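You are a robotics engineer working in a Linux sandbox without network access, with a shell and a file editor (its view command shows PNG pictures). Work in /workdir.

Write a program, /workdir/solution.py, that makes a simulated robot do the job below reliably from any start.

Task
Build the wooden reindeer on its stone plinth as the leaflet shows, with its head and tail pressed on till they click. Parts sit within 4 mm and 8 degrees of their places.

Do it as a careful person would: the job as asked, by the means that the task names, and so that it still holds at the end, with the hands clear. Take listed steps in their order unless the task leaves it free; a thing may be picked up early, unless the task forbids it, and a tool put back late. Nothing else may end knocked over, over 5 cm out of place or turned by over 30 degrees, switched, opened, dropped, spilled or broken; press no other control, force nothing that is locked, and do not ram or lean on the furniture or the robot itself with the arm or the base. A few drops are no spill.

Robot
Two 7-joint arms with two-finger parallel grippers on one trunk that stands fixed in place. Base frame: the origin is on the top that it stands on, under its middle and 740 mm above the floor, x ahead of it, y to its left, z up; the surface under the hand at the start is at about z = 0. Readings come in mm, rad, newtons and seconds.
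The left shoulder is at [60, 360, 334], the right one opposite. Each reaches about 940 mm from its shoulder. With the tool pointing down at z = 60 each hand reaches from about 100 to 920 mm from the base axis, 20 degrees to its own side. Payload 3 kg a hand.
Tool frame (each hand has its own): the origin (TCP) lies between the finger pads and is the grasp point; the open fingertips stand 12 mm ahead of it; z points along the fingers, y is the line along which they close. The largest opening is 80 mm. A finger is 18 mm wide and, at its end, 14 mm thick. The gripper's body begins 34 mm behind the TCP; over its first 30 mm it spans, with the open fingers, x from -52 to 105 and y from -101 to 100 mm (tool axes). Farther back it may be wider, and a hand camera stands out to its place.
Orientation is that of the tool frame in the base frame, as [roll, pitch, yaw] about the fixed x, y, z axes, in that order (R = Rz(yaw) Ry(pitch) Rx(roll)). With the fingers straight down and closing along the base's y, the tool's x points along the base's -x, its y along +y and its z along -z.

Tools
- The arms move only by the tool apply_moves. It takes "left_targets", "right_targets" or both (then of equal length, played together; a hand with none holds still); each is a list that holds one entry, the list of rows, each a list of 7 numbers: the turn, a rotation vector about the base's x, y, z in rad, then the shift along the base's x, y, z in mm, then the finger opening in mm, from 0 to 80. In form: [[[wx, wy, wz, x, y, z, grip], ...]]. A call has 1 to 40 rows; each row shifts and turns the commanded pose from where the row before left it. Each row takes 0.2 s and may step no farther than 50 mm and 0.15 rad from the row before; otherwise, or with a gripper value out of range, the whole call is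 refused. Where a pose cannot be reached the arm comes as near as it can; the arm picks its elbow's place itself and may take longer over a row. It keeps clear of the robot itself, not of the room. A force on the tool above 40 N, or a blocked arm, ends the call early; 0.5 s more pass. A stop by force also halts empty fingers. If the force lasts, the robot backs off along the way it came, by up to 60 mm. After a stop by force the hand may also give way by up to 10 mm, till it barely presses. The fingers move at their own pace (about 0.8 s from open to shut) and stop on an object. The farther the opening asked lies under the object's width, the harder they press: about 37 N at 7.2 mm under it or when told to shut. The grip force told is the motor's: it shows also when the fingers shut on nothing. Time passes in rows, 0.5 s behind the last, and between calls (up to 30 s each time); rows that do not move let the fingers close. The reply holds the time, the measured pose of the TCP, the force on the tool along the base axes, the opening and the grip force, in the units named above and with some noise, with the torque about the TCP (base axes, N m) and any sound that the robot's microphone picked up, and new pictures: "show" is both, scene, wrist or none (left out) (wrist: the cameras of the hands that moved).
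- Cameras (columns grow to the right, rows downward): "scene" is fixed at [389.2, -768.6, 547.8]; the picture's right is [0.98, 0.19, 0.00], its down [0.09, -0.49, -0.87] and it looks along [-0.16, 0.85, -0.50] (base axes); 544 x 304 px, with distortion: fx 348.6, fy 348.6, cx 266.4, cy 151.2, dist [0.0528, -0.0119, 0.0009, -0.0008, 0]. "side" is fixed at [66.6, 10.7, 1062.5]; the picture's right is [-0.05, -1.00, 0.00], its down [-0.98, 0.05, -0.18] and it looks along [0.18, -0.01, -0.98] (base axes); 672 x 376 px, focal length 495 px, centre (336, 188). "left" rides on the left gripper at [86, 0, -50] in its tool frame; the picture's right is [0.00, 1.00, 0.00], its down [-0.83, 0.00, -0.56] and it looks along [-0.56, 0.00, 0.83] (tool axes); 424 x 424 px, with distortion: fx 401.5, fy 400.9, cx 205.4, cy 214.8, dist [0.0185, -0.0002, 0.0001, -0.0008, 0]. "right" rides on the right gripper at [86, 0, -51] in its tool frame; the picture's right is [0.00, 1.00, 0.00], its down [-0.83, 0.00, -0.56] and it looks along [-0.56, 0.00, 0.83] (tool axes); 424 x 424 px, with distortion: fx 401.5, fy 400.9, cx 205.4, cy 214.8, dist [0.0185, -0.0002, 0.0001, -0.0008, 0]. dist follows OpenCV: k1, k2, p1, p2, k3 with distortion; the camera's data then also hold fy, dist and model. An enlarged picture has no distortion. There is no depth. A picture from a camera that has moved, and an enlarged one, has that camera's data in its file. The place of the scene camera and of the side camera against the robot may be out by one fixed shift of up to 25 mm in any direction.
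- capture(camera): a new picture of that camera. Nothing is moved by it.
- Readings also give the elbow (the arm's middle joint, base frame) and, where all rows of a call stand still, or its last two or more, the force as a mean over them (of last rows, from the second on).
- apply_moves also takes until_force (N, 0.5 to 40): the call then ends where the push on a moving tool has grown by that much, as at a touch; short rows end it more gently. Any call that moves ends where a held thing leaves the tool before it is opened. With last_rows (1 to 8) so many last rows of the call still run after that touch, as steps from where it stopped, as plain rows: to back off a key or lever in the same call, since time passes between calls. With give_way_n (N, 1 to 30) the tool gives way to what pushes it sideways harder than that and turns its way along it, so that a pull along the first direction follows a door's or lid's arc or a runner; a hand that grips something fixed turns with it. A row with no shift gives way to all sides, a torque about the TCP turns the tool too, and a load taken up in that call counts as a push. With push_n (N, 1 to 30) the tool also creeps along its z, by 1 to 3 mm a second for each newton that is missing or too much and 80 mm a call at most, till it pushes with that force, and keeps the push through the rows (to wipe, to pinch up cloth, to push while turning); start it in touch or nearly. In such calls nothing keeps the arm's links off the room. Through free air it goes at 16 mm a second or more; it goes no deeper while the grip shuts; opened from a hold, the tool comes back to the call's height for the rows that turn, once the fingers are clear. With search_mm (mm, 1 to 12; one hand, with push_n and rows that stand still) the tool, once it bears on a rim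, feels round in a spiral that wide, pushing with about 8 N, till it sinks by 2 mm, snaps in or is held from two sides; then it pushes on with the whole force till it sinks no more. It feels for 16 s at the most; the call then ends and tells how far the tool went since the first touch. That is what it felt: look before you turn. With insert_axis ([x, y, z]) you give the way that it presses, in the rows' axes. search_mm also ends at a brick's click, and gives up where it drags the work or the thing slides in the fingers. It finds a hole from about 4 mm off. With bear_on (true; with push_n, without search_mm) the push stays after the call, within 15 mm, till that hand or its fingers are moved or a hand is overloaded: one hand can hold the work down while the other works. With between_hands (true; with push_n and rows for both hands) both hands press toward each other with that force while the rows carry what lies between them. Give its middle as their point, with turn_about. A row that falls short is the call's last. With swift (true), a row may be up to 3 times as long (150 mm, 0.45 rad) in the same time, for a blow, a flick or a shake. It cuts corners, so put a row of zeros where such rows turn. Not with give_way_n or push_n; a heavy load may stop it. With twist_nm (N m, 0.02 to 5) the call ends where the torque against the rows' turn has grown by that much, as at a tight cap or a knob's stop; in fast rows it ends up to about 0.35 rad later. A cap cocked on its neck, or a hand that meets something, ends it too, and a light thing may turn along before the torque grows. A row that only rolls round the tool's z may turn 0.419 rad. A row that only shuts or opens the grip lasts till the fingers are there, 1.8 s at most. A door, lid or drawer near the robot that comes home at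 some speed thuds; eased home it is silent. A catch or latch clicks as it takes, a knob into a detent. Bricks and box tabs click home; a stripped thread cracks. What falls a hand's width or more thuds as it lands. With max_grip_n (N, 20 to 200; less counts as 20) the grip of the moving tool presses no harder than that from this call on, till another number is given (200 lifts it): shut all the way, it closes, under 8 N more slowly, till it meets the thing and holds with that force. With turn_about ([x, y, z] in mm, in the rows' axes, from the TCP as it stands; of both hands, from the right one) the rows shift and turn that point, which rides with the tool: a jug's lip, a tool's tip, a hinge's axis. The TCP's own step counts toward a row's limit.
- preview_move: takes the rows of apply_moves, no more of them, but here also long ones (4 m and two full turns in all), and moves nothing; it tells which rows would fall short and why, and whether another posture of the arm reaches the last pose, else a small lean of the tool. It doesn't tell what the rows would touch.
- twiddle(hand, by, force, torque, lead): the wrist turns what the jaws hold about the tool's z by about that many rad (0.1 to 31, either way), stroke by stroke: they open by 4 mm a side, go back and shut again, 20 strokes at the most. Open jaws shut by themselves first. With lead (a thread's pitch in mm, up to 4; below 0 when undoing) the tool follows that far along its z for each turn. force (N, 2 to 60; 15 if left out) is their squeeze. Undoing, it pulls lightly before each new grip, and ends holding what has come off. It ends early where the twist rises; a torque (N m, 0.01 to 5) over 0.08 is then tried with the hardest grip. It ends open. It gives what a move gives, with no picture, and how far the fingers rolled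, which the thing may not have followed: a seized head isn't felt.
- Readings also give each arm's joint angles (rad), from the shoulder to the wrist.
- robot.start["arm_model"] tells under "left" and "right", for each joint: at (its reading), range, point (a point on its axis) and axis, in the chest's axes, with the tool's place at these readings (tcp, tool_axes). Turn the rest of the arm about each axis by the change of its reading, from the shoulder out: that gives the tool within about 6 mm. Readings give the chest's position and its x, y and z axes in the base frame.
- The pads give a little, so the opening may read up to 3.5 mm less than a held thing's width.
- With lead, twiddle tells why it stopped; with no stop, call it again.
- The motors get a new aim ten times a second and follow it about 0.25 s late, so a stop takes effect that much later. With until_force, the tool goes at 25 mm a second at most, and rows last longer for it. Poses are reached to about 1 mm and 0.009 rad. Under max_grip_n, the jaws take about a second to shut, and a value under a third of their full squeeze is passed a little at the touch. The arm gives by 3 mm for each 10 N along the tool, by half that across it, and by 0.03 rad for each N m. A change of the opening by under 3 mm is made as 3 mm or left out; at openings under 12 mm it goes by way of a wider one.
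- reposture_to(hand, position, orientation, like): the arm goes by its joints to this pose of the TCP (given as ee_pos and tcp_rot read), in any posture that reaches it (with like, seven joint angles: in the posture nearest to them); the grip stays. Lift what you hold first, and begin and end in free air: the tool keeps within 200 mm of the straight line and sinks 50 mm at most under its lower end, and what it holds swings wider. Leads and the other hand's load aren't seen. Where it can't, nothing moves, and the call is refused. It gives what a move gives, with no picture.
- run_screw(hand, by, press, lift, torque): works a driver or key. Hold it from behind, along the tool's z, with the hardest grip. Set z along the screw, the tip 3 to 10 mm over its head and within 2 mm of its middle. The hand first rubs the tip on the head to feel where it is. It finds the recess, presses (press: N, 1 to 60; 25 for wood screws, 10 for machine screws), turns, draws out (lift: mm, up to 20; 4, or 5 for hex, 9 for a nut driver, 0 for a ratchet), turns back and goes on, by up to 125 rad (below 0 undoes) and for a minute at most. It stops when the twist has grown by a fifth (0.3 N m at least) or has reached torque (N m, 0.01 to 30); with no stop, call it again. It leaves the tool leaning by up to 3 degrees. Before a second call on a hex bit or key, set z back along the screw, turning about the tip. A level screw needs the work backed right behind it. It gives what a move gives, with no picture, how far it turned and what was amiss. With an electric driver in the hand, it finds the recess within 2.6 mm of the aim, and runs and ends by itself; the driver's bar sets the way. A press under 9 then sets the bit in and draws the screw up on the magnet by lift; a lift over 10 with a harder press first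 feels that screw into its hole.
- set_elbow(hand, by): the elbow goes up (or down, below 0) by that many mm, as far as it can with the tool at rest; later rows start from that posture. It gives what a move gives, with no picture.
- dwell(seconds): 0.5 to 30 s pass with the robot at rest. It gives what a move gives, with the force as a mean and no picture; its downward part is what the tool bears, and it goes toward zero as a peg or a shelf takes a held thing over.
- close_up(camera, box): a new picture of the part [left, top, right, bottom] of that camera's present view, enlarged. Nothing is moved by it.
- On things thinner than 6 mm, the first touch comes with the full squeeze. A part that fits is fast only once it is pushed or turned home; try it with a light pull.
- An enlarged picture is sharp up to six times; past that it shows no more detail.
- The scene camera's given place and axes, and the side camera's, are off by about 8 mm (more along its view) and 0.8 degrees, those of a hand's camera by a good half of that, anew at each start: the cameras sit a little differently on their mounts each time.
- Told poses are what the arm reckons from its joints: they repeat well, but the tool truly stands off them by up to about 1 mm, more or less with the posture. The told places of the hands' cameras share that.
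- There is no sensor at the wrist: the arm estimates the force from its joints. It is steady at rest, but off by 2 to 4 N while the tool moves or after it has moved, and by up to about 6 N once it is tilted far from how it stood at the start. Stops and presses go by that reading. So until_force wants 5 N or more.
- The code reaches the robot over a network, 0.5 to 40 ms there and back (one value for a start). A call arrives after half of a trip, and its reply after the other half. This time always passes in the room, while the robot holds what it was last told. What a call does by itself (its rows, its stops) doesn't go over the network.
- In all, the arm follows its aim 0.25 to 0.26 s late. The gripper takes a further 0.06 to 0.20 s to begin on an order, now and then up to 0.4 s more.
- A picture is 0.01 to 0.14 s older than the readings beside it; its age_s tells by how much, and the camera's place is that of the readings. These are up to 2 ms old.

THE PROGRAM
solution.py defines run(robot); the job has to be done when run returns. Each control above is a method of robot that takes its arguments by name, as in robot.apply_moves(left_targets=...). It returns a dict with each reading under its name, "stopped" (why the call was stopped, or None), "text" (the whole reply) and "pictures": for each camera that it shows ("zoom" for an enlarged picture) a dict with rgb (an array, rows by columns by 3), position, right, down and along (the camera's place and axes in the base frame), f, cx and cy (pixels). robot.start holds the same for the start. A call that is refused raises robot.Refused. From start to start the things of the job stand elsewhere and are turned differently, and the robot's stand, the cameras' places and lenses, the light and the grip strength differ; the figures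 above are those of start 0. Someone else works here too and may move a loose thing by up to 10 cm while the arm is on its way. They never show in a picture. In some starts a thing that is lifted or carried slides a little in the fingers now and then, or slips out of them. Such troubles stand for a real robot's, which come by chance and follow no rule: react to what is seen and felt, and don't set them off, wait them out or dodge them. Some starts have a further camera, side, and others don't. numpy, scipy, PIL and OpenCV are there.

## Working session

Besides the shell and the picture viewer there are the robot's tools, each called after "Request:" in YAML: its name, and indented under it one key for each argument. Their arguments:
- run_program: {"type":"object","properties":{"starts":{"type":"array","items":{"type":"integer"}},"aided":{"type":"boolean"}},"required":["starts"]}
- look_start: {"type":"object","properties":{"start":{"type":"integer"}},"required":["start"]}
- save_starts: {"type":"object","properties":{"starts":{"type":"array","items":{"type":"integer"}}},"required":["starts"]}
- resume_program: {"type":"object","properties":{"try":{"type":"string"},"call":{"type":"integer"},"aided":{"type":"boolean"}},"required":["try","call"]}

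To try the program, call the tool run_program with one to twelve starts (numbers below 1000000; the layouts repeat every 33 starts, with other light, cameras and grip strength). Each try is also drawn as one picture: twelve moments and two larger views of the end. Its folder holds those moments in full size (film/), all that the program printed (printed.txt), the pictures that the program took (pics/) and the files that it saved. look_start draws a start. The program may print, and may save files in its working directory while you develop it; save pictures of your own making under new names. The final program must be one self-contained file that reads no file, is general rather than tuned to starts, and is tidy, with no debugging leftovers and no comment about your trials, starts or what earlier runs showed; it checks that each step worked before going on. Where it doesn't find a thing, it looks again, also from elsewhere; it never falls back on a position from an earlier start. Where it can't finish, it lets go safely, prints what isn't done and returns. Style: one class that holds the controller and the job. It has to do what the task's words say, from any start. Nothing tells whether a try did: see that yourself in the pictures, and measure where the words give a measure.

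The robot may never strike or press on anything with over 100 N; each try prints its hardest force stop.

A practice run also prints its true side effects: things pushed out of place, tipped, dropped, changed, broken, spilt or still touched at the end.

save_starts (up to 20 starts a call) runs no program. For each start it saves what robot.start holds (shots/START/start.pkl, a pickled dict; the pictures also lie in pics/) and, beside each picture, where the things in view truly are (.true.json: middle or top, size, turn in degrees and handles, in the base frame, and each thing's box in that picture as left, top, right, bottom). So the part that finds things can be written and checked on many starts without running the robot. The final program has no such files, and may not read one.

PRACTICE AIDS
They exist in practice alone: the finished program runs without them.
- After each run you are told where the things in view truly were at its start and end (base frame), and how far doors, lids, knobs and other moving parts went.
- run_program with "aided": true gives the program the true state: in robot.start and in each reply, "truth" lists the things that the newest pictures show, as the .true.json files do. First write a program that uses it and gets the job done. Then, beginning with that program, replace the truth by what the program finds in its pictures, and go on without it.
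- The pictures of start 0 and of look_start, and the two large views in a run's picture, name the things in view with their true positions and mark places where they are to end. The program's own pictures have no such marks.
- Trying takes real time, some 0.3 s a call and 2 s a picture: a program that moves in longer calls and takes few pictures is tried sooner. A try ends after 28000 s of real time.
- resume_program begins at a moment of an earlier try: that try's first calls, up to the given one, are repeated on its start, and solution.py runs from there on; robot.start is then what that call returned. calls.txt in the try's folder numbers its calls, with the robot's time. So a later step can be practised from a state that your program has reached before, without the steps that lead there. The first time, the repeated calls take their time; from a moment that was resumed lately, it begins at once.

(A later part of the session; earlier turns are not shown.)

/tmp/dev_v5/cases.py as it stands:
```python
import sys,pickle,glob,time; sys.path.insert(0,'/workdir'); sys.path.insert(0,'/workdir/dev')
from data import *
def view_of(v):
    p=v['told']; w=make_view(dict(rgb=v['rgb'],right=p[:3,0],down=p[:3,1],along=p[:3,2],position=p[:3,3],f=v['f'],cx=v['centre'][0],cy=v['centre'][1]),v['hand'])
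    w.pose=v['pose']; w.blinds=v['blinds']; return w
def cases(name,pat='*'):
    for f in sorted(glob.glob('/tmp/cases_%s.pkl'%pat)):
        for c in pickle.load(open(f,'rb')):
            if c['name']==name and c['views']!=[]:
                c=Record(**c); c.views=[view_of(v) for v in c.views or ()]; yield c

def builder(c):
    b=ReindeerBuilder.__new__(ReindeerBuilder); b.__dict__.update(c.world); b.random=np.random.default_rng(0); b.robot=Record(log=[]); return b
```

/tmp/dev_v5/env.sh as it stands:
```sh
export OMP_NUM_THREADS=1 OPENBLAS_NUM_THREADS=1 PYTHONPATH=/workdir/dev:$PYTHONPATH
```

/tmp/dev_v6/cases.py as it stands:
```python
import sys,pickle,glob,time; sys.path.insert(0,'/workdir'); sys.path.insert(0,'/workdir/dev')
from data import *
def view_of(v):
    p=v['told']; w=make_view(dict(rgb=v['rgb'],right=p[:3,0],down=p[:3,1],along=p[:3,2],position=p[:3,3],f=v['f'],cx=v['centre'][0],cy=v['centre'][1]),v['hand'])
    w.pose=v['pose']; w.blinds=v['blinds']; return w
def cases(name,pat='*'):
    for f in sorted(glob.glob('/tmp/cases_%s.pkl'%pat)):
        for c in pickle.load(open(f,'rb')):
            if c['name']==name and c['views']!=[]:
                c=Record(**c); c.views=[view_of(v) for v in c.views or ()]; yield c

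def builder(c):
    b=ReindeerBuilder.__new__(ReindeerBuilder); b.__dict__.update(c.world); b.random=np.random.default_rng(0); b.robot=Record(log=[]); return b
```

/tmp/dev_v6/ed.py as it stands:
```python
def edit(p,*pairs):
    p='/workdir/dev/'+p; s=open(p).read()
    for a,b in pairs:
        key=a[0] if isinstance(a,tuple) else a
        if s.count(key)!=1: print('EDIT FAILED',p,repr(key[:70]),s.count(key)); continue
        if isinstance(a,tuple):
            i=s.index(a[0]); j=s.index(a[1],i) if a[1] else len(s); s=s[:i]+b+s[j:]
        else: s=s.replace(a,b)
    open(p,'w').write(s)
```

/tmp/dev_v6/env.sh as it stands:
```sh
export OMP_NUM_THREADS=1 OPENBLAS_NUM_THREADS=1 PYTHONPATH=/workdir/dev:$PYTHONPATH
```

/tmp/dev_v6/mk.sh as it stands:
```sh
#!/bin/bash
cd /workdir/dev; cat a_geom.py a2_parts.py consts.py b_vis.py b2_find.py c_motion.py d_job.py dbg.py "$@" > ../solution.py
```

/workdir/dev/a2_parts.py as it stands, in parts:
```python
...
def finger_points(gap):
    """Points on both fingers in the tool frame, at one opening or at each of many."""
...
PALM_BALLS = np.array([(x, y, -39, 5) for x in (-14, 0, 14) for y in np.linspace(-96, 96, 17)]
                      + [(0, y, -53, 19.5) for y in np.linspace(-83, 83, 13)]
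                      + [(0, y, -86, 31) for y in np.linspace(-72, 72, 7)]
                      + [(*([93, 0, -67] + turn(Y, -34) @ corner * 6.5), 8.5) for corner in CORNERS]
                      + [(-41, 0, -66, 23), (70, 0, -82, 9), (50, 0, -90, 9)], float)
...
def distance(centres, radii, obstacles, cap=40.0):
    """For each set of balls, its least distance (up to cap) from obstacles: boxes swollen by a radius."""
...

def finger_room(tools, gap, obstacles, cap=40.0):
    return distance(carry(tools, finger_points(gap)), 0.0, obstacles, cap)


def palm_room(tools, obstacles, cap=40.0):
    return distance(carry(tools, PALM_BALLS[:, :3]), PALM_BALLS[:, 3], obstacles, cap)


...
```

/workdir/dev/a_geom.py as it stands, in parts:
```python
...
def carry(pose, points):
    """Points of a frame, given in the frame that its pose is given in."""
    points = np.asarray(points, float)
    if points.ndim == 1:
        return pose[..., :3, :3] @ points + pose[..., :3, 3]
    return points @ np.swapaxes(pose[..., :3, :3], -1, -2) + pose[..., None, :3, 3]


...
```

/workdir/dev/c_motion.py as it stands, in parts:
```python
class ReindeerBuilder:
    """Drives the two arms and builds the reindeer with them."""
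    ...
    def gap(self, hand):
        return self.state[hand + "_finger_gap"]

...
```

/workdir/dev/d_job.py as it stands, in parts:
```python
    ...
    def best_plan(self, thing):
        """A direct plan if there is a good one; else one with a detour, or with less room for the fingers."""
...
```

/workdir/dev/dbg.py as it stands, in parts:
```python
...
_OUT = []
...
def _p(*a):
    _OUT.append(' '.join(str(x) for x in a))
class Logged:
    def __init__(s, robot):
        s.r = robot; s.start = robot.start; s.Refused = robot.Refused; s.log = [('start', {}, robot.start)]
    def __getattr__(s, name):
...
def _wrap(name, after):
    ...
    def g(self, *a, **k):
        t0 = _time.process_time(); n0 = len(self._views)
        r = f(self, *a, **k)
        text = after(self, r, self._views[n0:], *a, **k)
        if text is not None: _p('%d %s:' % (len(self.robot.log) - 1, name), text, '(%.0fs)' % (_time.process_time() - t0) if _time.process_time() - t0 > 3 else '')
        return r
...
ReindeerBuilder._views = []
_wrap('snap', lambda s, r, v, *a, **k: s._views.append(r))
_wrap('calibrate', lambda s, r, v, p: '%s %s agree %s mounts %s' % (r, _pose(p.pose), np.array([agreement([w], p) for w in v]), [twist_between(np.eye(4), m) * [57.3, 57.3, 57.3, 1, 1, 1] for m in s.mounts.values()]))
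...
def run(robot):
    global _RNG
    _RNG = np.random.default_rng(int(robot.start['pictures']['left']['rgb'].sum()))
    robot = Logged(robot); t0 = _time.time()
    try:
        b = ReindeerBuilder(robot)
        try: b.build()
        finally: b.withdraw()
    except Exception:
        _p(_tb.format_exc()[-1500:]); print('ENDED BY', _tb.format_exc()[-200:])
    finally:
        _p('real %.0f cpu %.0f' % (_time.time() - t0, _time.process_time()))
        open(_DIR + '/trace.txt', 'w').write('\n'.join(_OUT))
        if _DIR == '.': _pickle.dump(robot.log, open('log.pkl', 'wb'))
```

View /workdir/runs/020_start222/film.png

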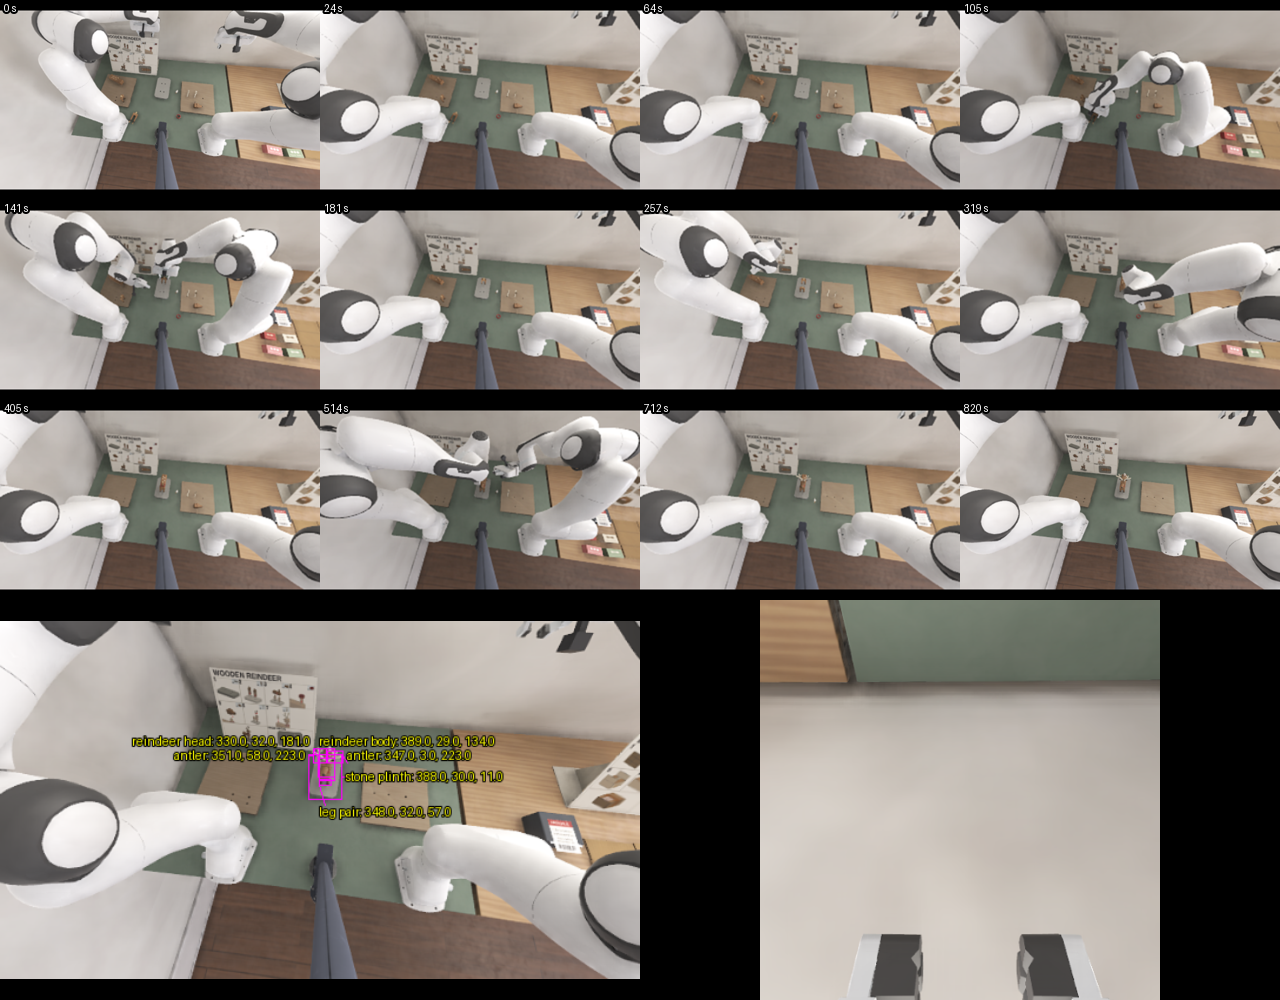

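Request:
run_program:
  starts: [231,237,238,239,241,243,247,250,252,254,258,260]

```text
start 231: the program ran to its end; ended at 724 s after 454 calls; force stops 0; side effects: none; picture: runs/022_start231/film.png
truly, at the start (base frame, mm): stone plinth middle [387.0, 67.0, 11.0], turned -155.0 degrees; leg pair middle [265.0, 250.0, 53.0], turned -76.0 degrees; leg pair middle [248.0, 318.0, 53.0], turned -76.0 degrees; reindeer body middle [392.0, 287.0, 60.0], turned 129.0 degrees; red collar middle [217.0, -187.0, 24.0], turned 169.0 degrees; antler middle [337.0, -214.0, 44.0], turned -79.0 degrees; antler middle [349.0, -272.0, 44.0], turned -79.0 degrees; reindeer head middle [256.0, -317.0, 34.0], turned -79.0 degrees; white tail middle [281.0, -92.0, 8.0], turned -172.0 degrees; reindeer leaflet middle [615.0, 325.0, 133.0], turned -90.0 degrees; second reindeer parts board middle [340.0, -300.0, 13.0], turned -79.0 degrees
truly, at the end (base frame, mm): stone plinth middle [387.0, 67.0, 11.0], turned -155.0 degrees; leg pair middle [423.0, 84.0, 57.0], turned -155.0 degrees; leg pair middle [351.0, 49.0, 57.0], turned 25.0 degrees; reindeer body middle [388.0, 66.0, 134.0], turned -155.0 degrees; red collar middle [349.0, 48.0, 138.0], turned 161.0 degrees; antler middle [339.0, 74.0, 222.0], turned 25.0 degrees; antler middle [362.0, 24.0, 222.0], turned -155.0 degrees; reindeer head middle [334.0, 41.0, 180.0], turned -155.0 degrees; white tail middle [431.0, 87.0, 140.0], turned 86.0 degrees

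start 237: the program did not end by itself; ended at 291 s after 195 calls; force stops 0; side effects: none; picture: runs/022_start237/film.png
truly, at the start (base frame, mm): stone plinth middle [376.0, 26.0, 11.0], turned 169.0 degrees; leg pair middle [265.0, 347.0, 53.0], turned -90.0 degrees; leg pair middle [265.0, 417.0, 53.0], turned -90.0 degrees; reindeer body middle [394.0, 429.0, 60.0], turned -179.0 degrees; red collar middle [166.0, -243.0, 6.0], turned -17.0 degrees; antler middle [359.0, -168.0, 44.0], turned -84.0 degrees; antler middle [365.0, -227.0, 44.0], turned -84.0 degrees; reindeer head middle [269.0, -264.0, 34.0], turned -84.0 degrees; white tail middle [353.0, -299.0, 26.0], turned -84.0 degrees; reindeer leaflet middle [610.0, 321.0, 133.0], turned -91.0 degrees; second reindeer parts board middle [354.0, -254.0, 13.0], turned -84.0 degrees
truly, at the end (base frame, mm): stone plinth middle [377.0, 26.0, 11.0], turned 169.0 degrees; leg pair middle [337.0, 33.0, 57.0], turned 169.0 degrees; leg pair middle [416.0, 18.0, 57.0], turned -11.0 degrees; reindeer body middle [376.0, 25.0, 134.0], turned 169.0 degrees; red collar middle [166.0, -243.0, 6.0], turned -17.0 degrees; antler middle [359.0, -168.0, 44.0], turned -84.0 degrees; antler middle [365.0, -227.0, 44.0], turned -84.0 degrees; reindeer head middle [269.0, -264.0, 34.0], turned -84.0 degrees; white tail middle [353.0, -299.0, 26.0], turned -84.0 degrees; second reindeer parts board middle [354.0, -254.0, 13.0], turned -84.0 degrees

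start 238: the program ran to its end; ended at 1179 s after 674 calls; force stops 0; side effects: none; picture: runs/022_start238/film.png
truly, at the start (base frame, mm): stone plinth middle [405.0, -17.0, 11.0], turned -86.0 degrees; leg pair middle [234.0, 214.0, 53.0], turned -87.0 degrees; leg pair middle [229.0, 283.0, 53.0], turned -87.0 degrees; reindeer body middle [306.0, 348.0, 60.0], turned 2.0 degrees; red collar middle [162.0, -265.0, 6.0], turned 53.0 degrees; antler middle [362.0, -263.0, 44.0], turned -90.0 degrees; antler middle [362.0, -323.0, 44.0], turned -90.0 degrees; reindeer head middle [262.0, -349.0, 34.0], turned -90.0 degrees; white tail middle [420.0, -171.0, 8.0], turned 138.0 degrees; reindeer leaflet middle [617.0, 199.0, 133.0], turned -88.0 degrees; second reindeer parts board middle [347.0, -348.0, 13.0], turned -90.0 degrees
truly, at the end (base frame, mm): stone plinth middle [405.0, -17.0, 11.0], turned -86.0 degrees; leg pair middle [408.0, -57.0, 57.0], turned 94.0 degrees; leg pair middle [402.0, 23.0, 57.0], turned -86.0 degrees; reindeer body middle [405.0, -16.0, 134.0], turned -86.0 degrees; red collar middle [409.0, -59.0, 138.0], turned -10.0 degrees; antler middle [436.0, -54.0, 222.0], turned -86.0 degrees; antler middle [381.0, -58.0, 223.0], turned 94.0 degrees; reindeer head middle [409.0, -76.0, 181.0], turned -86.0 degrees; white tail middle [402.0, 31.0, 140.0], turned -112.0 degrees

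start 239: the program did not end by itself; ended at 294 s after 192 calls; force stops 0; side effects: none; picture: runs/022_start239/film.png
truly, at the start (base frame, mm): stone plinth middle [364.0, 177.0, 11.0], turned -104.0 degrees; leg pair middle [233.0, 433.0, 53.0], turned -97.0 degrees; leg pair middle [242.0, 502.0, 53.0], turned -97.0 degrees; reindeer body middle [419.0, 433.0, 60.0], turned -54.0 degrees; red collar middle [139.0, -183.0, 24.0], turned -158.0 degrees; antler middle [299.0, -30.0, 44.0], turned -93.0 degrees; antler middle [295.0, -90.0, 44.0], turned -93.0 degrees; reindeer head middle [195.0, -111.0, 34.0], turned -93.0 degrees; white tail middle [308.0, -285.0, 8.0], turned 173.0 degrees; reindeer leaflet middle [614.0, 429.0, 133.0], turned -88.0 degrees; first reindeer parts board middle [328.0, 506.0, 9.0], turned -97.0 degrees
truly, at the end (base frame, mm): stone plinth middle [364.0, 177.0, 11.0], turned -104.0 degrees; leg pair middle [373.0, 216.0, 57.0], turned -103.0 degrees; leg pair middle [355.0, 138.0, 57.0], turned -104.0 degrees; reindeer body middle [365.0, 177.0, 134.0], turned -104.0 degrees; red collar middle [139.0, -183.0, 24.0], turned -158.0 degrees; antler middle [299.0, -30.0, 44.0], turned -93.0 degrees; antler middle [295.0, -90.0, 44.0], turned -93.0 degrees; reindeer head middle [195.0, -111.0, 34.0], turned -93.0 degrees; white tail middle [308.0, -285.0, 8.0], turned 173.0 degrees; second reindeer parts board middle [280.0, -114.0, 13.0], turned -93.0 degrees

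start 241: the program did not end by itself; ended at 330 s after 193 calls; force stops 0; side effects: none; picture: runs/022_start241/film.png
truly, at the start (base frame, mm): stone plinth middle [387.0, -60.0, 11.0], turned -160.0 degrees; leg pair middle [139.0, 205.0, 8.0], turned -78.0 degrees; leg pair middle [262.0, 305.0, 53.0], turned -90.0 degrees; reindeer body middle [394.0, 322.0, 60.0], turned -157.0 degrees; red collar middle [154.0, -210.0, 6.0], turned -19.0 degrees; antler middle [358.0, -247.0, 44.0], turned -84.0 degrees; antler middle [364.0, -307.0, 44.0], turned -84.0 degrees; reindeer head middle [268.0, -343.0, 34.0], turned -84.0 degrees; white tail middle [352.0, -378.0, 26.0], turned -84.0 degrees; reindeer leaflet middle [617.0, 207.0, 133.0], turned -91.0 degrees; second reindeer parts board middle [353.0, -333.0, 13.0], turned -84.0 degrees; first reindeer parts board middle [347.0, 320.0, 9.0], turned -90.0 degrees
truly, at the end (base frame, mm): stone plinth middle [387.0, -60.0, 11.0], turned -160.0 degrees; leg pair middle [425.0, -46.0, 57.0], turned 20.0 degrees; leg pair middle [350.0, -74.0, 57.0], turned 20.0 degrees; reindeer body middle [388.0, -60.0, 134.0], turned -160.0 degrees; red collar middle [154.0, -210.0, 6.0], turned -19.0 degrees; antler middle [358.0, -247.0, 44.0], turned -84.0 degrees; antler middle [364.0, -307.0, 44.0], turned -84.0 degrees; reindeer head middle [268.0, -343.0, 34.0], turned -84.0 degrees; white tail middle [352.0, -378.0, 26.0], turned -84.0 degrees; second reindeer parts board middle [353.0, -333.0, 13.0], turned -84.0 degrees

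start 243: the program ran to its end; ended at 832 s after 476 calls; force stops 0; side effects: none; picture: runs/022_start243/film.png
truly, at the start (base frame, mm): stone plinth middle [388.0, -56.0, 11.0], turned -100.0 degrees; leg pair middle [256.0, 202.0, 53.0], turned -95.0 degrees; leg pair middle [105.0, 137.0, 8.0], turned 106.0 degrees; reindeer body middle [361.0, 144.0, 60.0], turned 37.0 degrees; red collar middle [154.0, -228.0, 6.0], turned -37.0 degrees; antler middle [366.0, -283.0, 44.0], turned -87.0 degrees; antler middle [368.0, -343.0, 44.0], turned -87.0 degrees; reindeer head middle [270.0, -374.0, 34.0], turned -87.0 degrees; white tail middle [352.0, -414.0, 26.0], turned -87.0 degrees; second reindeer parts board middle [355.0, -369.0, 13.0], turned -87.0 degrees; reindeer leaflet middle [617.0, 247.0, 133.0], turned -89.0 degrees
truly, at the end (base frame, mm): stone plinth middle [388.0, -56.0, 11.0], turned -100.0 degrees; leg pair middle [381.0, -95.0, 57.0], turned 80.0 degrees; leg pair middle [395.0, -16.0, 57.0], turned -100.0 degrees; reindeer body middle [389.0, -56.0, 134.0], turned -101.0 degrees; red collar middle [381.0, -98.0, 138.0], turned 0.0 degrees; antler middle [354.0, -92.0, 223.0], turned 80.0 degrees; antler middle [408.0, -101.0, 222.0], turned -100.0 degrees; reindeer head middle [378.0, -114.0, 180.0], turned -100.0 degrees; white tail middle [397.0, -8.0, 140.0], turned -46.0 degrees

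start 247: the program ran to its end; ended at 805 s after 500 calls; force stops 0; side effects: none; picture: runs/022_start247/film.png
truly, at the start (base frame, mm): stone plinth middle [321.0, 64.0, 11.0], turned 126.0 degrees; leg pair middle [218.0, 331.0, 53.0], turned -104.0 degrees; leg pair middle [235.0, 399.0, 53.0], turned -104.0 degrees; reindeer body middle [350.0, 439.0, 60.0], turned -55.0 degrees; red collar middle [158.0, -237.0, 6.0], turned 178.0 degrees; antler middle [350.0, -126.0, 44.0], turned -86.0 degrees; antler middle [354.0, -186.0, 44.0], turned -86.0 degrees; reindeer head middle [257.0, -219.0, 34.0], turned -86.0 degrees; white tail middle [347.0, -387.0, 8.0], turned 154.0 degrees; reindeer leaflet middle [605.0, 307.0, 133.0], turned -91.0 degrees; second reindeer parts board middle [341.0, -212.0, 13.0], turned -86.0 degrees; first reindeer parts board middle [321.0, 393.0, 9.0], turned -104.0 degrees
truly, at the end (base frame, mm): stone plinth middle [321.0, 64.0, 11.0], turned 126.0 degrees; leg pair middle [297.0, 96.0, 57.0], turned -54.0 degrees; leg pair middle [344.0, 32.0, 57.0], turned -54.0 degrees; reindeer body middle [320.0, 64.0, 134.0], turned -54.0 degrees; red collar middle [346.0, 29.0, 138.0], turned 169.0 degrees; antler middle [322.0, 15.0, 223.0], turned 126.0 degrees; antler middle [367.0, 48.0, 223.0], turned -54.0 degrees; reindeer head middle [355.0, 16.0, 181.0], turned -54.0 degrees; white tail middle [292.0, 102.0, 140.0], turned 51.0 degrees

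start 250: the program ran to its end; ended at 688 s after 449 calls; force stops 0; side effects: none; picture: runs/022_start250/film.png
truly, at the start (base frame, mm): stone plinth middle [412.0, 199.0, 11.0], turned 105.0 degrees; leg pair middle [244.0, 415.0, 53.0], turned -85.0 degrees; leg pair middle [237.0, 484.0, 53.0], turned -85.0 degrees; reindeer body middle [307.0, 542.0, 60.0], turned 0.0 degrees; red collar middle [151.0, -83.0, 6.0], turned 57.0 degrees; antler middle [364.0, -2.0, 44.0], turned -89.0 degrees; antler middle [365.0, -62.0, 44.0], turned -89.0 degrees; reindeer head middle [266.0, -90.0, 34.0], turned -89.0 degrees; white tail middle [347.0, -132.0, 26.0], turned -89.0 degrees; reindeer leaflet middle [615.0, 433.0, 133.0], turned -88.0 degrees; first reindeer parts board middle [320.0, 507.0, 9.0], turned -85.0 degrees; second reindeer parts board middle [351.0, -87.0, 13.0], turned -89.0 degrees
truly, at the end (base frame, mm): stone plinth middle [412.0, 199.0, 11.0], turned 105.0 degrees; leg pair middle [402.0, 238.0, 57.0], turned -76.0 degrees; leg pair middle [423.0, 160.0, 57.0], turned 105.0 degrees; reindeer body middle [413.0, 198.0, 134.0], turned -75.0 degrees; red collar middle [423.0, 156.0, 138.0], turned 170.0 degrees; antler middle [396.0, 152.0, 222.0], turned 105.0 degrees; antler middle [450.0, 165.0, 222.0], turned -75.0 degrees; reindeer head middle [428.0, 141.0, 180.0], turned -75.0 degrees; white tail middle [400.0, 245.0, 140.0], turned -113.0 degrees

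start 252: the program did not end by itself; ended at 628 s after 342 calls; force stops 0; side effects: none; picture: runs/022_start252/film.png
truly, at the start (base frame, mm): stone plinth middle [330.0, -64.0, 11.0], turned -23.0 degrees; leg pair middle [132.0, 156.0, 8.0], turned -69.0 degrees; leg pair middle [266.0, 219.0, 53.0], turned -90.0 degrees; reindeer body middle [341.0, 273.0, 60.0], turned -5.0 degrees; red collar middle [256.0, -309.0, 24.0], turned 54.0 degrees; antler middle [354.0, -327.0, 44.0], turned -76.0 degrees; antler middle [368.0, -386.0, 44.0], turned -76.0 degrees; reindeer head middle [277.0, -435.0, 34.0], turned -76.0 degrees; white tail middle [365.0, -458.0, 26.0], turned -76.0 degrees; second reindeer parts board middle [360.0, -413.0, 13.0], turned -76.0 degrees; reindeer leaflet middle [606.0, 244.0, 133.0], turned -90.0 degrees; first reindeer parts board middle [351.0, 234.0, 9.0], turned -90.0 degrees
truly, at the end (base frame, mm): stone plinth middle [330.0, -64.0, 11.0], turned -23.0 degrees; leg pair middle [293.0, -48.0, 57.0], turned 157.0 degrees; reindeer body middle [330.0, -64.0, 134.0], turned -23.0 degrees; red collar middle [256.0, -309.0, 24.0], turned 54.0 degrees; antler middle [354.0, -327.0, 44.0], turned -76.0 degrees; antler middle [368.0, -386.0, 44.0], turned -76.0 degrees; reindeer head middle [277.0, -435.0, 34.0], turned -76.0 degrees; white tail middle [365.0, -458.0, 26.0], turned -76.0 degrees; second reindeer parts board middle [360.0, -413.0, 13.0], turned -76.0 degrees

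start 254: the program ran to its end; ended at 772 s after 460 calls; force stops 0; side effects: none; picture: runs/022_start254/film.png
truly, at the start (base frame, mm): stone plinth middle [325.0, -37.0, 11.0], turned 55.0 degrees; leg pair middle [274.0, 193.0, 53.0], turned -90.0 degrees; leg pair middle [105.0, 149.0, 8.0], turned -131.0 degrees; reindeer body middle [430.0, 322.0, 60.0], turned -27.0 degrees; red collar middle [247.0, -277.0, 24.0], turned -6.0 degrees; antler middle [375.0, -296.0, 44.0], turned -101.0 degrees; antler middle [363.0, -355.0, 44.0], turned -101.0 degrees; reindeer head middle [261.0, -362.0, 34.0], turned -101.0 degrees; white tail middle [331.0, -420.0, 26.0], turned -101.0 degrees; second reindeer parts board middle [345.0, -376.0, 13.0], turned -101.0 degrees; reindeer leaflet middle [623.0, 209.0, 133.0], turned -90.0 degrees; first reindeer parts board middle [359.0, 278.0, 9.0], turned -90.0 degrees
truly, at the end (base frame, mm): stone plinth middle [325.0, -37.0, 11.0], turned 55.0 degrees; leg pair middle [302.0, -70.0, 57.0], turned -125.0 degrees; leg pair middle [348.0, -4.0, 57.0], turned -125.0 degrees; reindeer body middle [325.0, -37.0, 134.0], turned 55.0 degrees; red collar middle [350.0, -3.0, 138.0], turned 21.0 degrees; antler middle [325.0, 13.0, 223.0], turned 56.0 degrees; antler middle [372.0, -17.0, 224.0], turned -124.0 degrees; reindeer head middle [358.0, 12.0, 181.0], turned 56.0 degrees; white tail middle [297.0, -77.0, 140.0], turned 18.0 degrees

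start 258: the program ran to its end; ended at 722 s after 428 calls; force stops 0; side effects: none; picture: runs/022_start258/film.png
truly, at the start (base frame, mm): stone plinth middle [321.0, 41.0, 11.0], turned -71.0 degrees; leg pair middle [258.0, 313.0, 53.0], turned -82.0 degrees; leg pair middle [248.0, 382.0, 53.0], turned -82.0 degrees; reindeer body middle [333.0, 379.0, 60.0], turned 122.0 degrees; red collar middle [273.0, -342.0, 24.0], turned 31.0 degrees; antler middle [356.0, -163.0, 44.0], turned -86.0 degrees; antler middle [361.0, -223.0, 44.0], turned -86.0 degrees; reindeer head middle [264.0, -257.0, 34.0], turned -86.0 degrees; white tail middle [347.0, -294.0, 26.0], turned -86.0 degrees; reindeer leaflet middle [618.0, 269.0, 133.0], turned -91.0 degrees; second reindeer parts board middle [348.0, -249.0, 13.0], turned -86.0 degrees
truly, at the end (base frame, mm): stone plinth middle [321.0, 41.0, 11.0], turned -71.0 degrees; leg pair middle [334.0, 3.0, 57.0], turned -71.0 degrees; leg pair middle [308.0, 79.0, 57.0], turned -71.0 degrees; reindeer body middle [321.0, 42.0, 134.0], turned -71.0 degrees; red collar middle [335.0, 1.0, 138.0], turned 6.0 degrees; antler middle [308.0, -6.0, 222.0], turned 108.0 degrees; antler middle [361.0, 12.0, 222.0], turned -72.0 degrees; reindeer head middle [340.0, -15.0, 180.0], turned -72.0 degrees; white tail middle [306.0, 87.0, 140.0], turned -35.0 degrees

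start 260: the program did not end by itself; ended at 593 s after 318 calls; force stops 2, the hardest at 103 N; side effects: none; picture: runs/022_start260/film.png
truly, at the start (base frame, mm): stone plinth middle [336.0, -12.0, 11.0], turned -107.0 degrees; leg pair middle [200.0, 235.0, 53.0], turned -90.0 degrees; leg pair middle [44.0, 173.0, 8.0], turned 156.0 degrees; reindeer body middle [321.0, 315.0, 60.0], turned -18.0 degrees; red collar middle [115.0, -223.0, 6.0], turned 101.0 degrees; antler middle [331.0, -229.0, 44.0], turned -98.0 degrees; antler middle [323.0, -288.0, 44.0], turned -98.0 degrees; reindeer head middle [221.0, -300.0, 34.0], turned -98.0 degrees; white tail middle [294.0, -355.0, 26.0], turned -98.0 degrees; second reindeer parts board middle [305.0, -311.0, 13.0], turned -98.0 degrees; reindeer leaflet middle [552.0, 319.0, 133.0], turned -87.0 degrees
truly, at the end (base frame, mm): stone plinth middle [336.0, -12.0, 11.0], turned -107.0 degrees; leg pair middle [324.0, -50.0, 57.0], turned -107.0 degrees; leg pair middle [347.0, 26.0, 57.0], turned -107.0 degrees; reindeer body middle [336.0, -12.0, 134.0], turned -107.0 degrees; red collar middle [115.0, -223.0, 6.0], turned 101.0 degrees; antler middle [331.0, -229.0, 44.0], turned -98.0 degrees; antler middle [323.0, -288.0, 44.0], turned -98.0 degrees; reindeer head middle [221.0, -300.0, 34.0], turned -98.0 degrees; white tail middle [294.0, -355.0, 26.0], turned -98.0 degrees; second reindeer parts board middle [305.0, -311.0, 13.0], turned -98.0 degrees
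Stopped: the left arm met something on its way.
Stopped: the left arm met something on its way.
```

```bash
cd /workdir; for s in 237 239 241 252 260; do echo == $s; ls runs/022_start$s | grep -v "^d[0-9]" | tr '\n' ' '; ls runs/022_start$s | grep "^d[0-9]" | tail -3 | tr '\n' ' '; cat runs/022_start$s/printed.txt | tail -5; tail -3 runs/022_start$s/calls.txt; done; free -g; nproc
```

```text
== 237
calls.txt film film.png pics printed.txt solution.py d182_measure_body.jpg d188_seat_body.jpg d195_inspect_collar.jpg 193 289.8 s reposture_to
194 290.8 s reposture_to
195 290.8 s close_up
== 239
calls.txt film film.png pics printed.txt solution.py d178_measure_body.jpg d184_seat_body.jpg d192_inspect_collar.jpg 190 292.2 s reposture_to
191 294.2 s reposture_to
192 294.2 s close_up
== 241
calls.txt film film.png pics printed.txt solution.py d178_measure_body.jpg d186_seat_body.jpg d193_inspect_collar.jpg 191 328.6 s reposture_to
192 329.8 s reposture_to
193 329.8 s close_up
== 252
calls.txt film film.png pics printed.txt solution.py d329_measure_body.jpg d335_seat_body.jpg d342_inspect_collar.jpg 340 622.8 s close_up
341 627.3 s reposture_to
342 627.5 s close_up
== 260
calls.txt film film.png pics printed.txt solution.py d304_measure_body.jpg d310_seat_body.jpg d318_inspect_collar.jpg Stopped: the left arm met something on its way.
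Stopped: the left arm met something on its way.
316 591.0 s reposture_to
317 593.2 s reposture_to
318 593.5 s close_up
               total        used        free      shared  buff/cache   available
Mem:               3           0           3           0           0           3
Swap:              0           0           0
2
```

```bash
cd /workdir; ls -la --time-style=full-iso runs/022_start*/calls.txt runs/022_start*/trace.txt | cut -c30-; tail -qn1 runs/022_*/trace.txt
```

```text
5 1970-01-01 00:00:00.000000000 +0000 runs/022_start231/calls.txt
3 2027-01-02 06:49:55.993937695 +0000 runs/022_start231/trace.txt
8 1970-01-01 00:00:00.000000000 +0000 runs/022_start237/calls.txt
3 1970-01-01 00:00:00.000000000 +0000 runs/022_start238/calls.txt
0 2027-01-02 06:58:30.811300420 +0000 runs/022_start238/trace.txt
9 1970-01-01 00:00:00.000000000 +0000 runs/022_start239/calls.txt
3 1970-01-01 00:00:00.000000000 +0000 runs/022_start241/calls.txt
0 1970-01-01 00:00:00.000000000 +0000 runs/022_start243/calls.txt
6 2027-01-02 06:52:49.441682470 +0000 runs/022_start243/trace.txt
5 1970-01-01 00:00:00.000000000 +0000 runs/022_start247/calls.txt
4 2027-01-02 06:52:33.571398943 +0000 runs/022_start247/trace.txt
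5 1970-01-01 00:00:00.000000000 +0000 runs/022_start250/calls.txt
3 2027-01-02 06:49:41.906844615 +0000 runs/022_start250/trace.txt
1 1970-01-01 00:00:00.000000000 +0000 runs/022_start252/calls.txt
0 1970-01-01 00:00:00.000000000 +0000 runs/022_start254/calls.txt
7 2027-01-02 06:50:48.079112901 +0000 runs/022_start254/trace.txt
1 1970-01-01 00:00:00.000000000 +0000 runs/022_start258/calls.txt
1 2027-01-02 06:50:31.143727460 +0000 runs/022_start258/trace.txt
1 1970-01-01 00:00:00.000000000 +0000 runs/022_start260/calls.txt
real 1201 cpu 182real 1727 cpu 378real 1384 cpu 266real 1378 cpu 235real 1197 cpu 178real 1273 cpu 208real 1256 cpu 206
```

```bash
cd /workdir; . dev/env.sh; ls /tmp/cases_* | tail -5; cat > /tmp/t22.py <<'E'
from cases import *
import tracemalloc,resource
print('rss after import',resource.getrusage(0).ru_maxrss//1024)
for c in cases('best_plan',sys.argv[1]):
    b=builder(c); b.offset=np.eye(4); t=b.loose[c.index]
    tracemalloc.start(); t0=time.time(); p=ReindeerBuilder.best_plan.__closure__ and ReindeerBuilder.best_plan(b,t)
    print(t.kind,'peak MB',tracemalloc.get_traced_memory()[1]>>20,'%.1fs'%(time.time()-t0),p and round(p.cost,3)); tracemalloc.stop()
E
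timeout 560 python dev/replay.py 022_start231; python /tmp/t22.py 022_start231
```

```text
/tmp/cases_017_start160.pkl
/tmp/cases_018_start168.pkl
/tmp/cases_018_start189.pkl
/tmp/cases_018_start190.pkl
/tmp/cases_019_start216.pkl
022_start231 151 454 454 450 fit_part: DONE tail mid [429.3  87.5 140.1] rel [-48.  -0.  40.] yaw -9.6 tilt 0.0 t=713
 (16s)
rss after import 84
leg peak MB 21 4.0s 0.947
leg peak MB 19 1.7s 1.767
body peak MB 15 1.7s 0.467
collar peak MB 837 11.2s 2.053
head peak MB 15 1.9s 2.791
antler peak MB 16 2.1s 0.773
antler peak MB 6 1.0s 0.695
tail peak MB 312 7.0s 4.448
```

```bash
cd /workdir; ls runs/022_start260 | tr '\n' ' '; awk '{printf "%s:%s:%s ", $1,$2,substr($4,1,3)}' runs/022_start260/calls.txt | cut -c1-6000; ls runs/022_start260/film
```

```text
calls.txt d049_inspect_leg.jpg d073_inspect_leg.jpg d095_measure_leg.jpg d101_measure_leg.jpg d112_measure_leg.jpg d123_seat_leg.jpg d131_inspect_leg.jpg d151_measure_leg.jpg d189_inspect_leg.jpg d208_measure_leg.jpg d213_measure_leg.jpg d216_measure_leg.jpg d222_seat_leg.jpg d227_inspect_body.jpg d276_inspect_body.jpg d295_measure_body.jpg d301_measure_body.jpg d304_measure_body.jpg d310_seat_body.jpg d318_inspect_collar.jpg film film.png pics printed.txt solution.py 1:1.1:app 2:3.1:rep 3:4.0:app 4:5.4:rep 5:7.1:rep 6:7.1:clo 7:9.4:rep 8:9.4:clo 9:11.4:rep 10:11.5:clo 11:13.2:rep 12:13.2:clo 13:15.6:rep 14:17.2:rep 15:17.2:clo 16:19.1:rep 17:19.1:clo 18:20.6:rep 19:20.6:clo 20:22.3:rep 21:22.3:clo 22:24.8:rep 23:27.9:rep 24:27.9:clo 25:31.0:rep 26:31.0:clo 27:33.6:rep 28:33.6:clo 29:35.8:rep 30:35.8:clo 31:38.7:rep 32:41.1:rep 33:42.8:rep 34:45.4:rep 35:45.4:clo 36:47.5:rep 37:49.4:rep 38:49.4:clo 39:51.9:rep 40:51.9:clo 41:54.2:rep 42:54.3:clo 43:56.9:rep 44:59.6:rep 45:86.7:rep 46:86.7:clo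 47:88.8:rep 48:91.2:rep 49:91.2:clo 50:100.5:rep 51:101.6:app 52:104.4:rep 53:105.9:rep 54:106.0:clo 55:106.0:pre 56:108.2:app 57:109.1:app 58:110.4:app 59:112.1:app 60:113.8:app 61:115.3:app 62:118.5:rep 63:120.6:rep 64:120.6:pre 65:122.7:app 66:127.4:app 67:128.8:app 68:130.9:app 69:132.7:rep 70:132.7:clo 71:135.4:rep 72:136.7:rep 73:136.7:clo 74:138.9:app 75:142.2:rep 76:144.1:rep 77:146.1:rep 78:146.1:clo 79:146.1:pre 80:148.2:app 81:149.2:app 82:150.1:app 83:151.4:app 84:153.0:app 85:154.8:app 86:156.3:app 87:160.7:rep 88:162.7:rep 89:166.3:rep 90:166.3:pre 91:177.3:rep 92:177.3:clo 93:179.4:app 94:179.4:clo 95:179.4:clo 96:183.3:app 97:183.3:clo 98:183.3:clo 99:191.0:rep 100:192.5:rep 101:192.5:clo 102:197.0:app 103:197.9:app 104:198.8:app 105:199.8:app 106:200.7:app 107:201.6:app 108:202.5:app 109:203.4:app 110:204.4:app 111:204.4:clo 112:204.4:clo 113:205.4:app 114:206.3:app 115:207.3:app 116:208.2:app 117:209.1:app 118:210.0:app 119:214.2:app 120:215.1:app 121:217.2:app 122:217.2:clo 123:217.3:clo 124:219.5:rep 125:222.0:rep 126:225.2:rep 127:227.9:rep 128:227.9:clo 129:230.8:rep 130:233.3:rep 131:233.3:clo 132:238.5:rep 133:239.7:app 134:242.3:rep 135:245.0:rep 136:245.0:clo 137:245.0:pre 138:247.9:app 139:248.8:app 140:250.2:app 141:251.1:app 142:252.8:app 143:254.3:app 144:256.2:rep 145:257.8:rep 146:257.8:pre 147:261.2:rep 148:261.2:clo 149:265.1:app 150:265.1:clo 151:265.2:clo 152:268.8:app 153:268.8:clo 154:268.8:clo 155:271.5:rep 156:273.2:rep 157:274.7:rep 158:276.1:rep 159:278.0:app 160:281.7:rep 161:283.8:rep 162:285.0:rep 163:287.1:app 164:291.9:app 165:292.8:app 166:294.9:app 167:296.5:rep 168:296.6:clo 169:298.2:rep 170:298.2:clo 171:300.1:rep 172:300.2:clo 173:301.5:rep 174:301.5:clo 175:304.0:rep 176:305.8:rep 177:307.4:rep 178:307.4:clo 179:308.8:rep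 180:308.8:clo 181:310.3:rep 182:310.4:clo 183:311.8:rep 184:311.8:clo 185:313.2:rep 186:315.1:rep 187:315.4:clo 188:320.7:rep 189:321.0:clo 190:331.4:app 191:335.2:rep 192:336.5:rep 193:336.7:clo 194:337.0:pre 195:339.3:app 196:340.4:app 197:341.9:app 198:343.2:app 199:345.1:app 200:346.8:app 201:348.4:rep 202:348.7:pre 203:352.6:rep 204:355.8:rep 205:356.0:clo 206:360.3:app 207:360.5:clo 208:360.8:clo 209:366.6:app 210:366.8:clo 211:367.1:clo 212:371.3:rep 213:371.6:clo 214:377.7:app 215:378.0:clo 216:378.3:clo 217:379.6:app 218:383.7:app 219:384.8:app 220:387.2:app 221:387.4:clo 222:387.7:clo 223:391.9:rep 224:394.3:rep 225:394.5:clo 226:397.0:rep 227:397.2:clo 228:403.1:rep 229:404.4:app 230:408.1:rep 231:410.0:rep 232:410.1:clo 233:410.4:pre 234:413.5:app 235:414.6:app 236:415.7:app 237:417.0:app 238:418.8:app 239:420.8:app 240:422.4:app 241:424.5:rep 242:426.3:rep 243:426.5:pre 244:431.5:rep 245:433.8:rep 246:436.2:rep 247:438.3:app 248:439.8:rep 249:442.8:rep 250:445.2:app 251:450.0:app 252:452.1:app 253:454.5:app 254:456.4:rep 255:456.6:clo 256:458.1:rep 257:458.3:clo 258:460.1:rep 259:460.2:clo 260:462.1:rep 261:462.3:clo 262:464.0:rep 263:465.8:rep 264:468.3:rep 265:468.5:clo 266:471.1:rep 267:471.2:clo 268:472.8:rep 269:473.0:clo 270:475.4:rep 271:475.6:clo 272:477.6:rep 273:509.4:rep 274:509.6:clo 275:513.6:rep 276:513.8:clo 277:516.9:app 278:519.8:rep 279:521.2:rep 280:521.4:clo 281:521.6:pre 282:524.0:app 283:525.1:app 284:526.3:app 285:528.1:app 286:530.0:app 287:531.8:app 288:533.5:rep 289:533.7:pre 290:537.0:rep 291:539.3:rep 292:539.5:clo 293:541.1:app 294:541.4:clo 295:541.7:clo 296:551.8:app 297:551.9:clo 298:552.2:clo 299:557.1:rep 300:559.6:rep 301:559.8:clo 302:565.3:app 303:565.5:clo 304:565.8:clo 305:567.3:app 306:571.8:app 307:573.4:app 308:575.7:app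 309:575.9:clo 310:576.1:clo 311:578.9:rep 312:580.8:rep 313:584.2:rep 314:585.9:rep 315:586.2:clo 316:591.0:rep 317:593.2:rep 318:593.5:clo 
00_0s.png
01_22s.png
02_45s.png
03_87s.png
04_119s.png
05_153s.png
06_202s.png
07_256s.png
08_321s.png
09_380s.png
10_475s.png
11_593s.png
```

View /workdir/runs/022_start260/film.png

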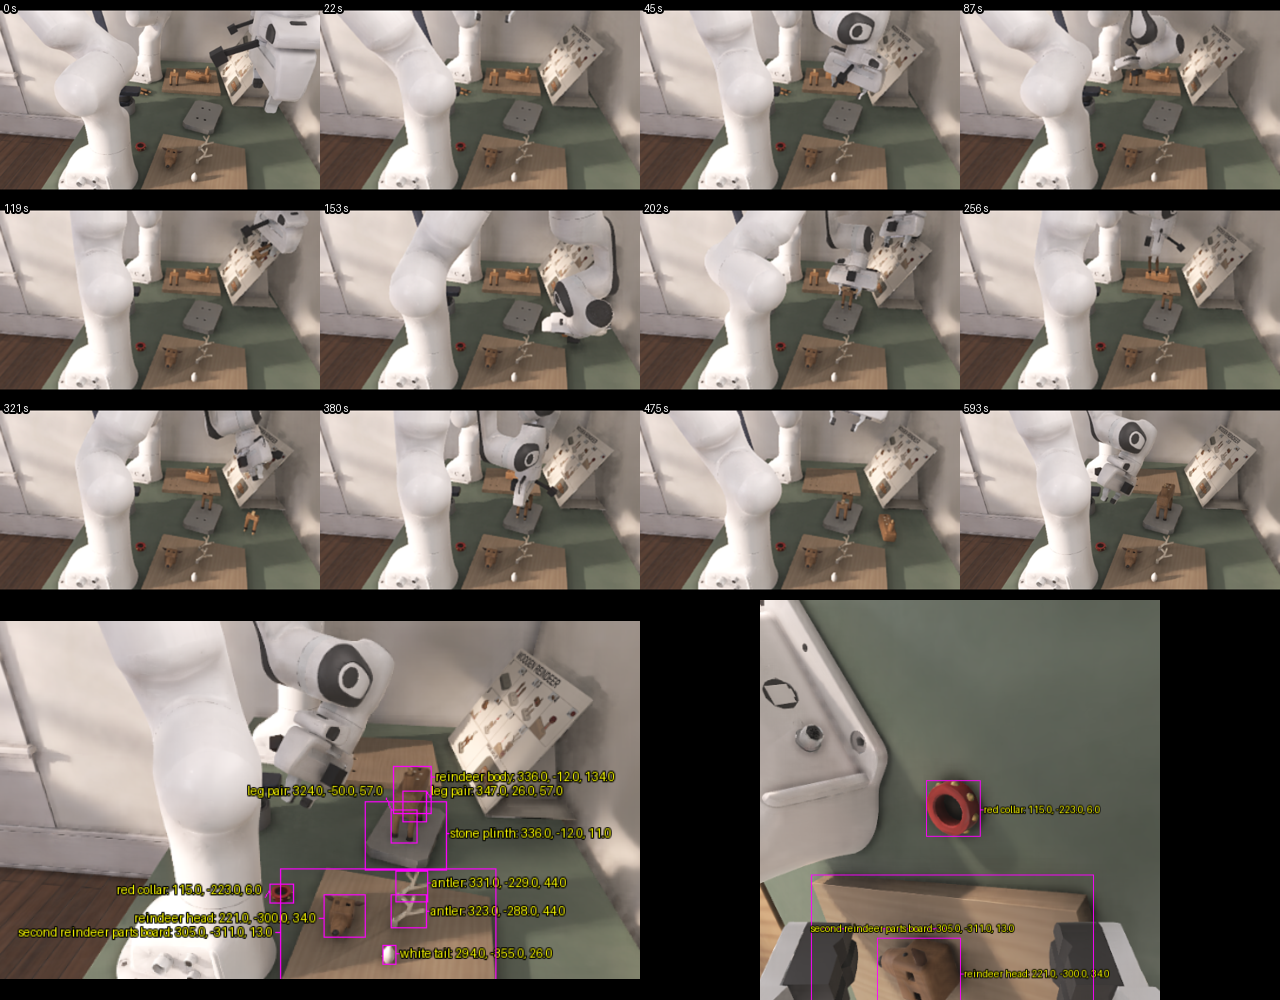

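```bash
cd /workdir; . dev/env.sh; cd dev; python - <<'E'
from ed import edit
edit('a2_parts.py',('''def finger_room(tools, gap, obstacles, cap=40.0):
    return distance(carry(tools, finger_points(gap)), 0.0, obstacles, cap)


def palm_room(tools, obstacles, cap=40.0):
    return distance(carry(tools, PALM_BALLS[:, :3]), PALM_BALLS[:, 3], obstacles, cap)
''','''def batches(items, size=1000):
    """Slices that cut a long array into pieces that take little memory."""
    return [slice(k, k + size) for k in range(0, max(len(items), 1), size)]


def finger_room(tools, gap, obstacles, cap=40.0):
    return np.concatenate([distance(carry(tools[batch], finger_points(gap[batch] if np.ndim(gap) else gap)), 0.0, obstacles, cap)
                           for batch in batches(tools)])


def palm_room(tools, obstacles, cap=40.0):
    return np.concatenate([distance(carry(tools[batch], PALM_BALLS[:, :3]), PALM_BALLS[:, 3], obstacles, cap)
                           for batch in batches(tools)])
'''))
edit('dbg.py',("_wrap('snap', lambda s, r, v, *a, **k: s._views.append(r))","""def _snap(s, r, v, *a, **k):
    s._views.append(r)
    if len(s._views) > 12: s._views[-13] = None
_wrap('snap', _snap)"""),
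("text = after(self, r, self._views[n0:], *a, **k)","text = after(self, r, [v for v in self._views[n0:] if v], *a, **k)"),
("""    _OUT.append(' '.join(str(x) for x in a))
""","""    _OUT.append(' '.join(str(x) for x in a))
    open(_DIR + '/trace.txt', 'a').write(_OUT[-1] + '\\n')
"""),
("_p('real %.0f cpu %.0f' % (_time.time() - t0, _time.process_time()))","_p('real %.0f cpu %.0f mem %d' % (_time.time() - t0, _time.process_time(), __import__('resource').getrusage(0).ru_maxrss >> 10))"))
E
cd ..; ./dev/mk.sh; cd /tmp; python /tmp/t22.py 022_start231; for r in 019_start216 018_start190; do python /tmp/t22.py $r; done
```

```text
rss after import 84
leg peak MB 20 3.6s 0.947
leg peak MB 13 1.6s 1.767
body peak MB 10 1.5s 0.467
collar peak MB 35 9.4s 2.053
head peak MB 11 1.9s 2.791
antler peak MB 10 2.1s 0.773
antler peak MB 6 1.0s 0.695
tail peak MB 23 6.6s 4.448
rss after import 84
leg peak MB 36 6.4s 10.731
leg peak MB 10 0.8s 5.029
leg peak MB 18 2.5s 0.745
leg peak MB 18 2.5s 0.745
leg peak MB 37 10.6s None
leg peak MB 37 10.2s None
leg peak MB 37 9.8s None
leg peak MB 37 10.5s None
leg peak MB 37 10.3s None
leg peak MB 37 10.2s None
leg peak MB 37 10.3s None
leg peak MB 37 10.4s None
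leg peak MB 37 10.8s None
leg peak MB 37 10.3s None
leg peak MB 37 9.0s None
rss after import 83
leg peak MB 13 2.9s 0.807
leg peak MB 18 2.0s 0.262
leg peak MB 22 2.6s 0.59
body peak MB 10 1.4s 0.579
body peak MB 8 0.9s 0.422
collar peak MB 35 6.9s 3.703
head peak MB 11 1.7s 4.21
head peak MB 86 35.1s None
head peak MB 86 20.1s 7.914
head peak MB 10 0.6s 5.1
head peak MB 10 1.3s 0.568
antler peak MB 10 2.3s 1.143
antler peak MB 6 1.1s 0.657
antler peak MB 6 0.7s 3.629
tail peak MB 26 7.0s 1.831
```

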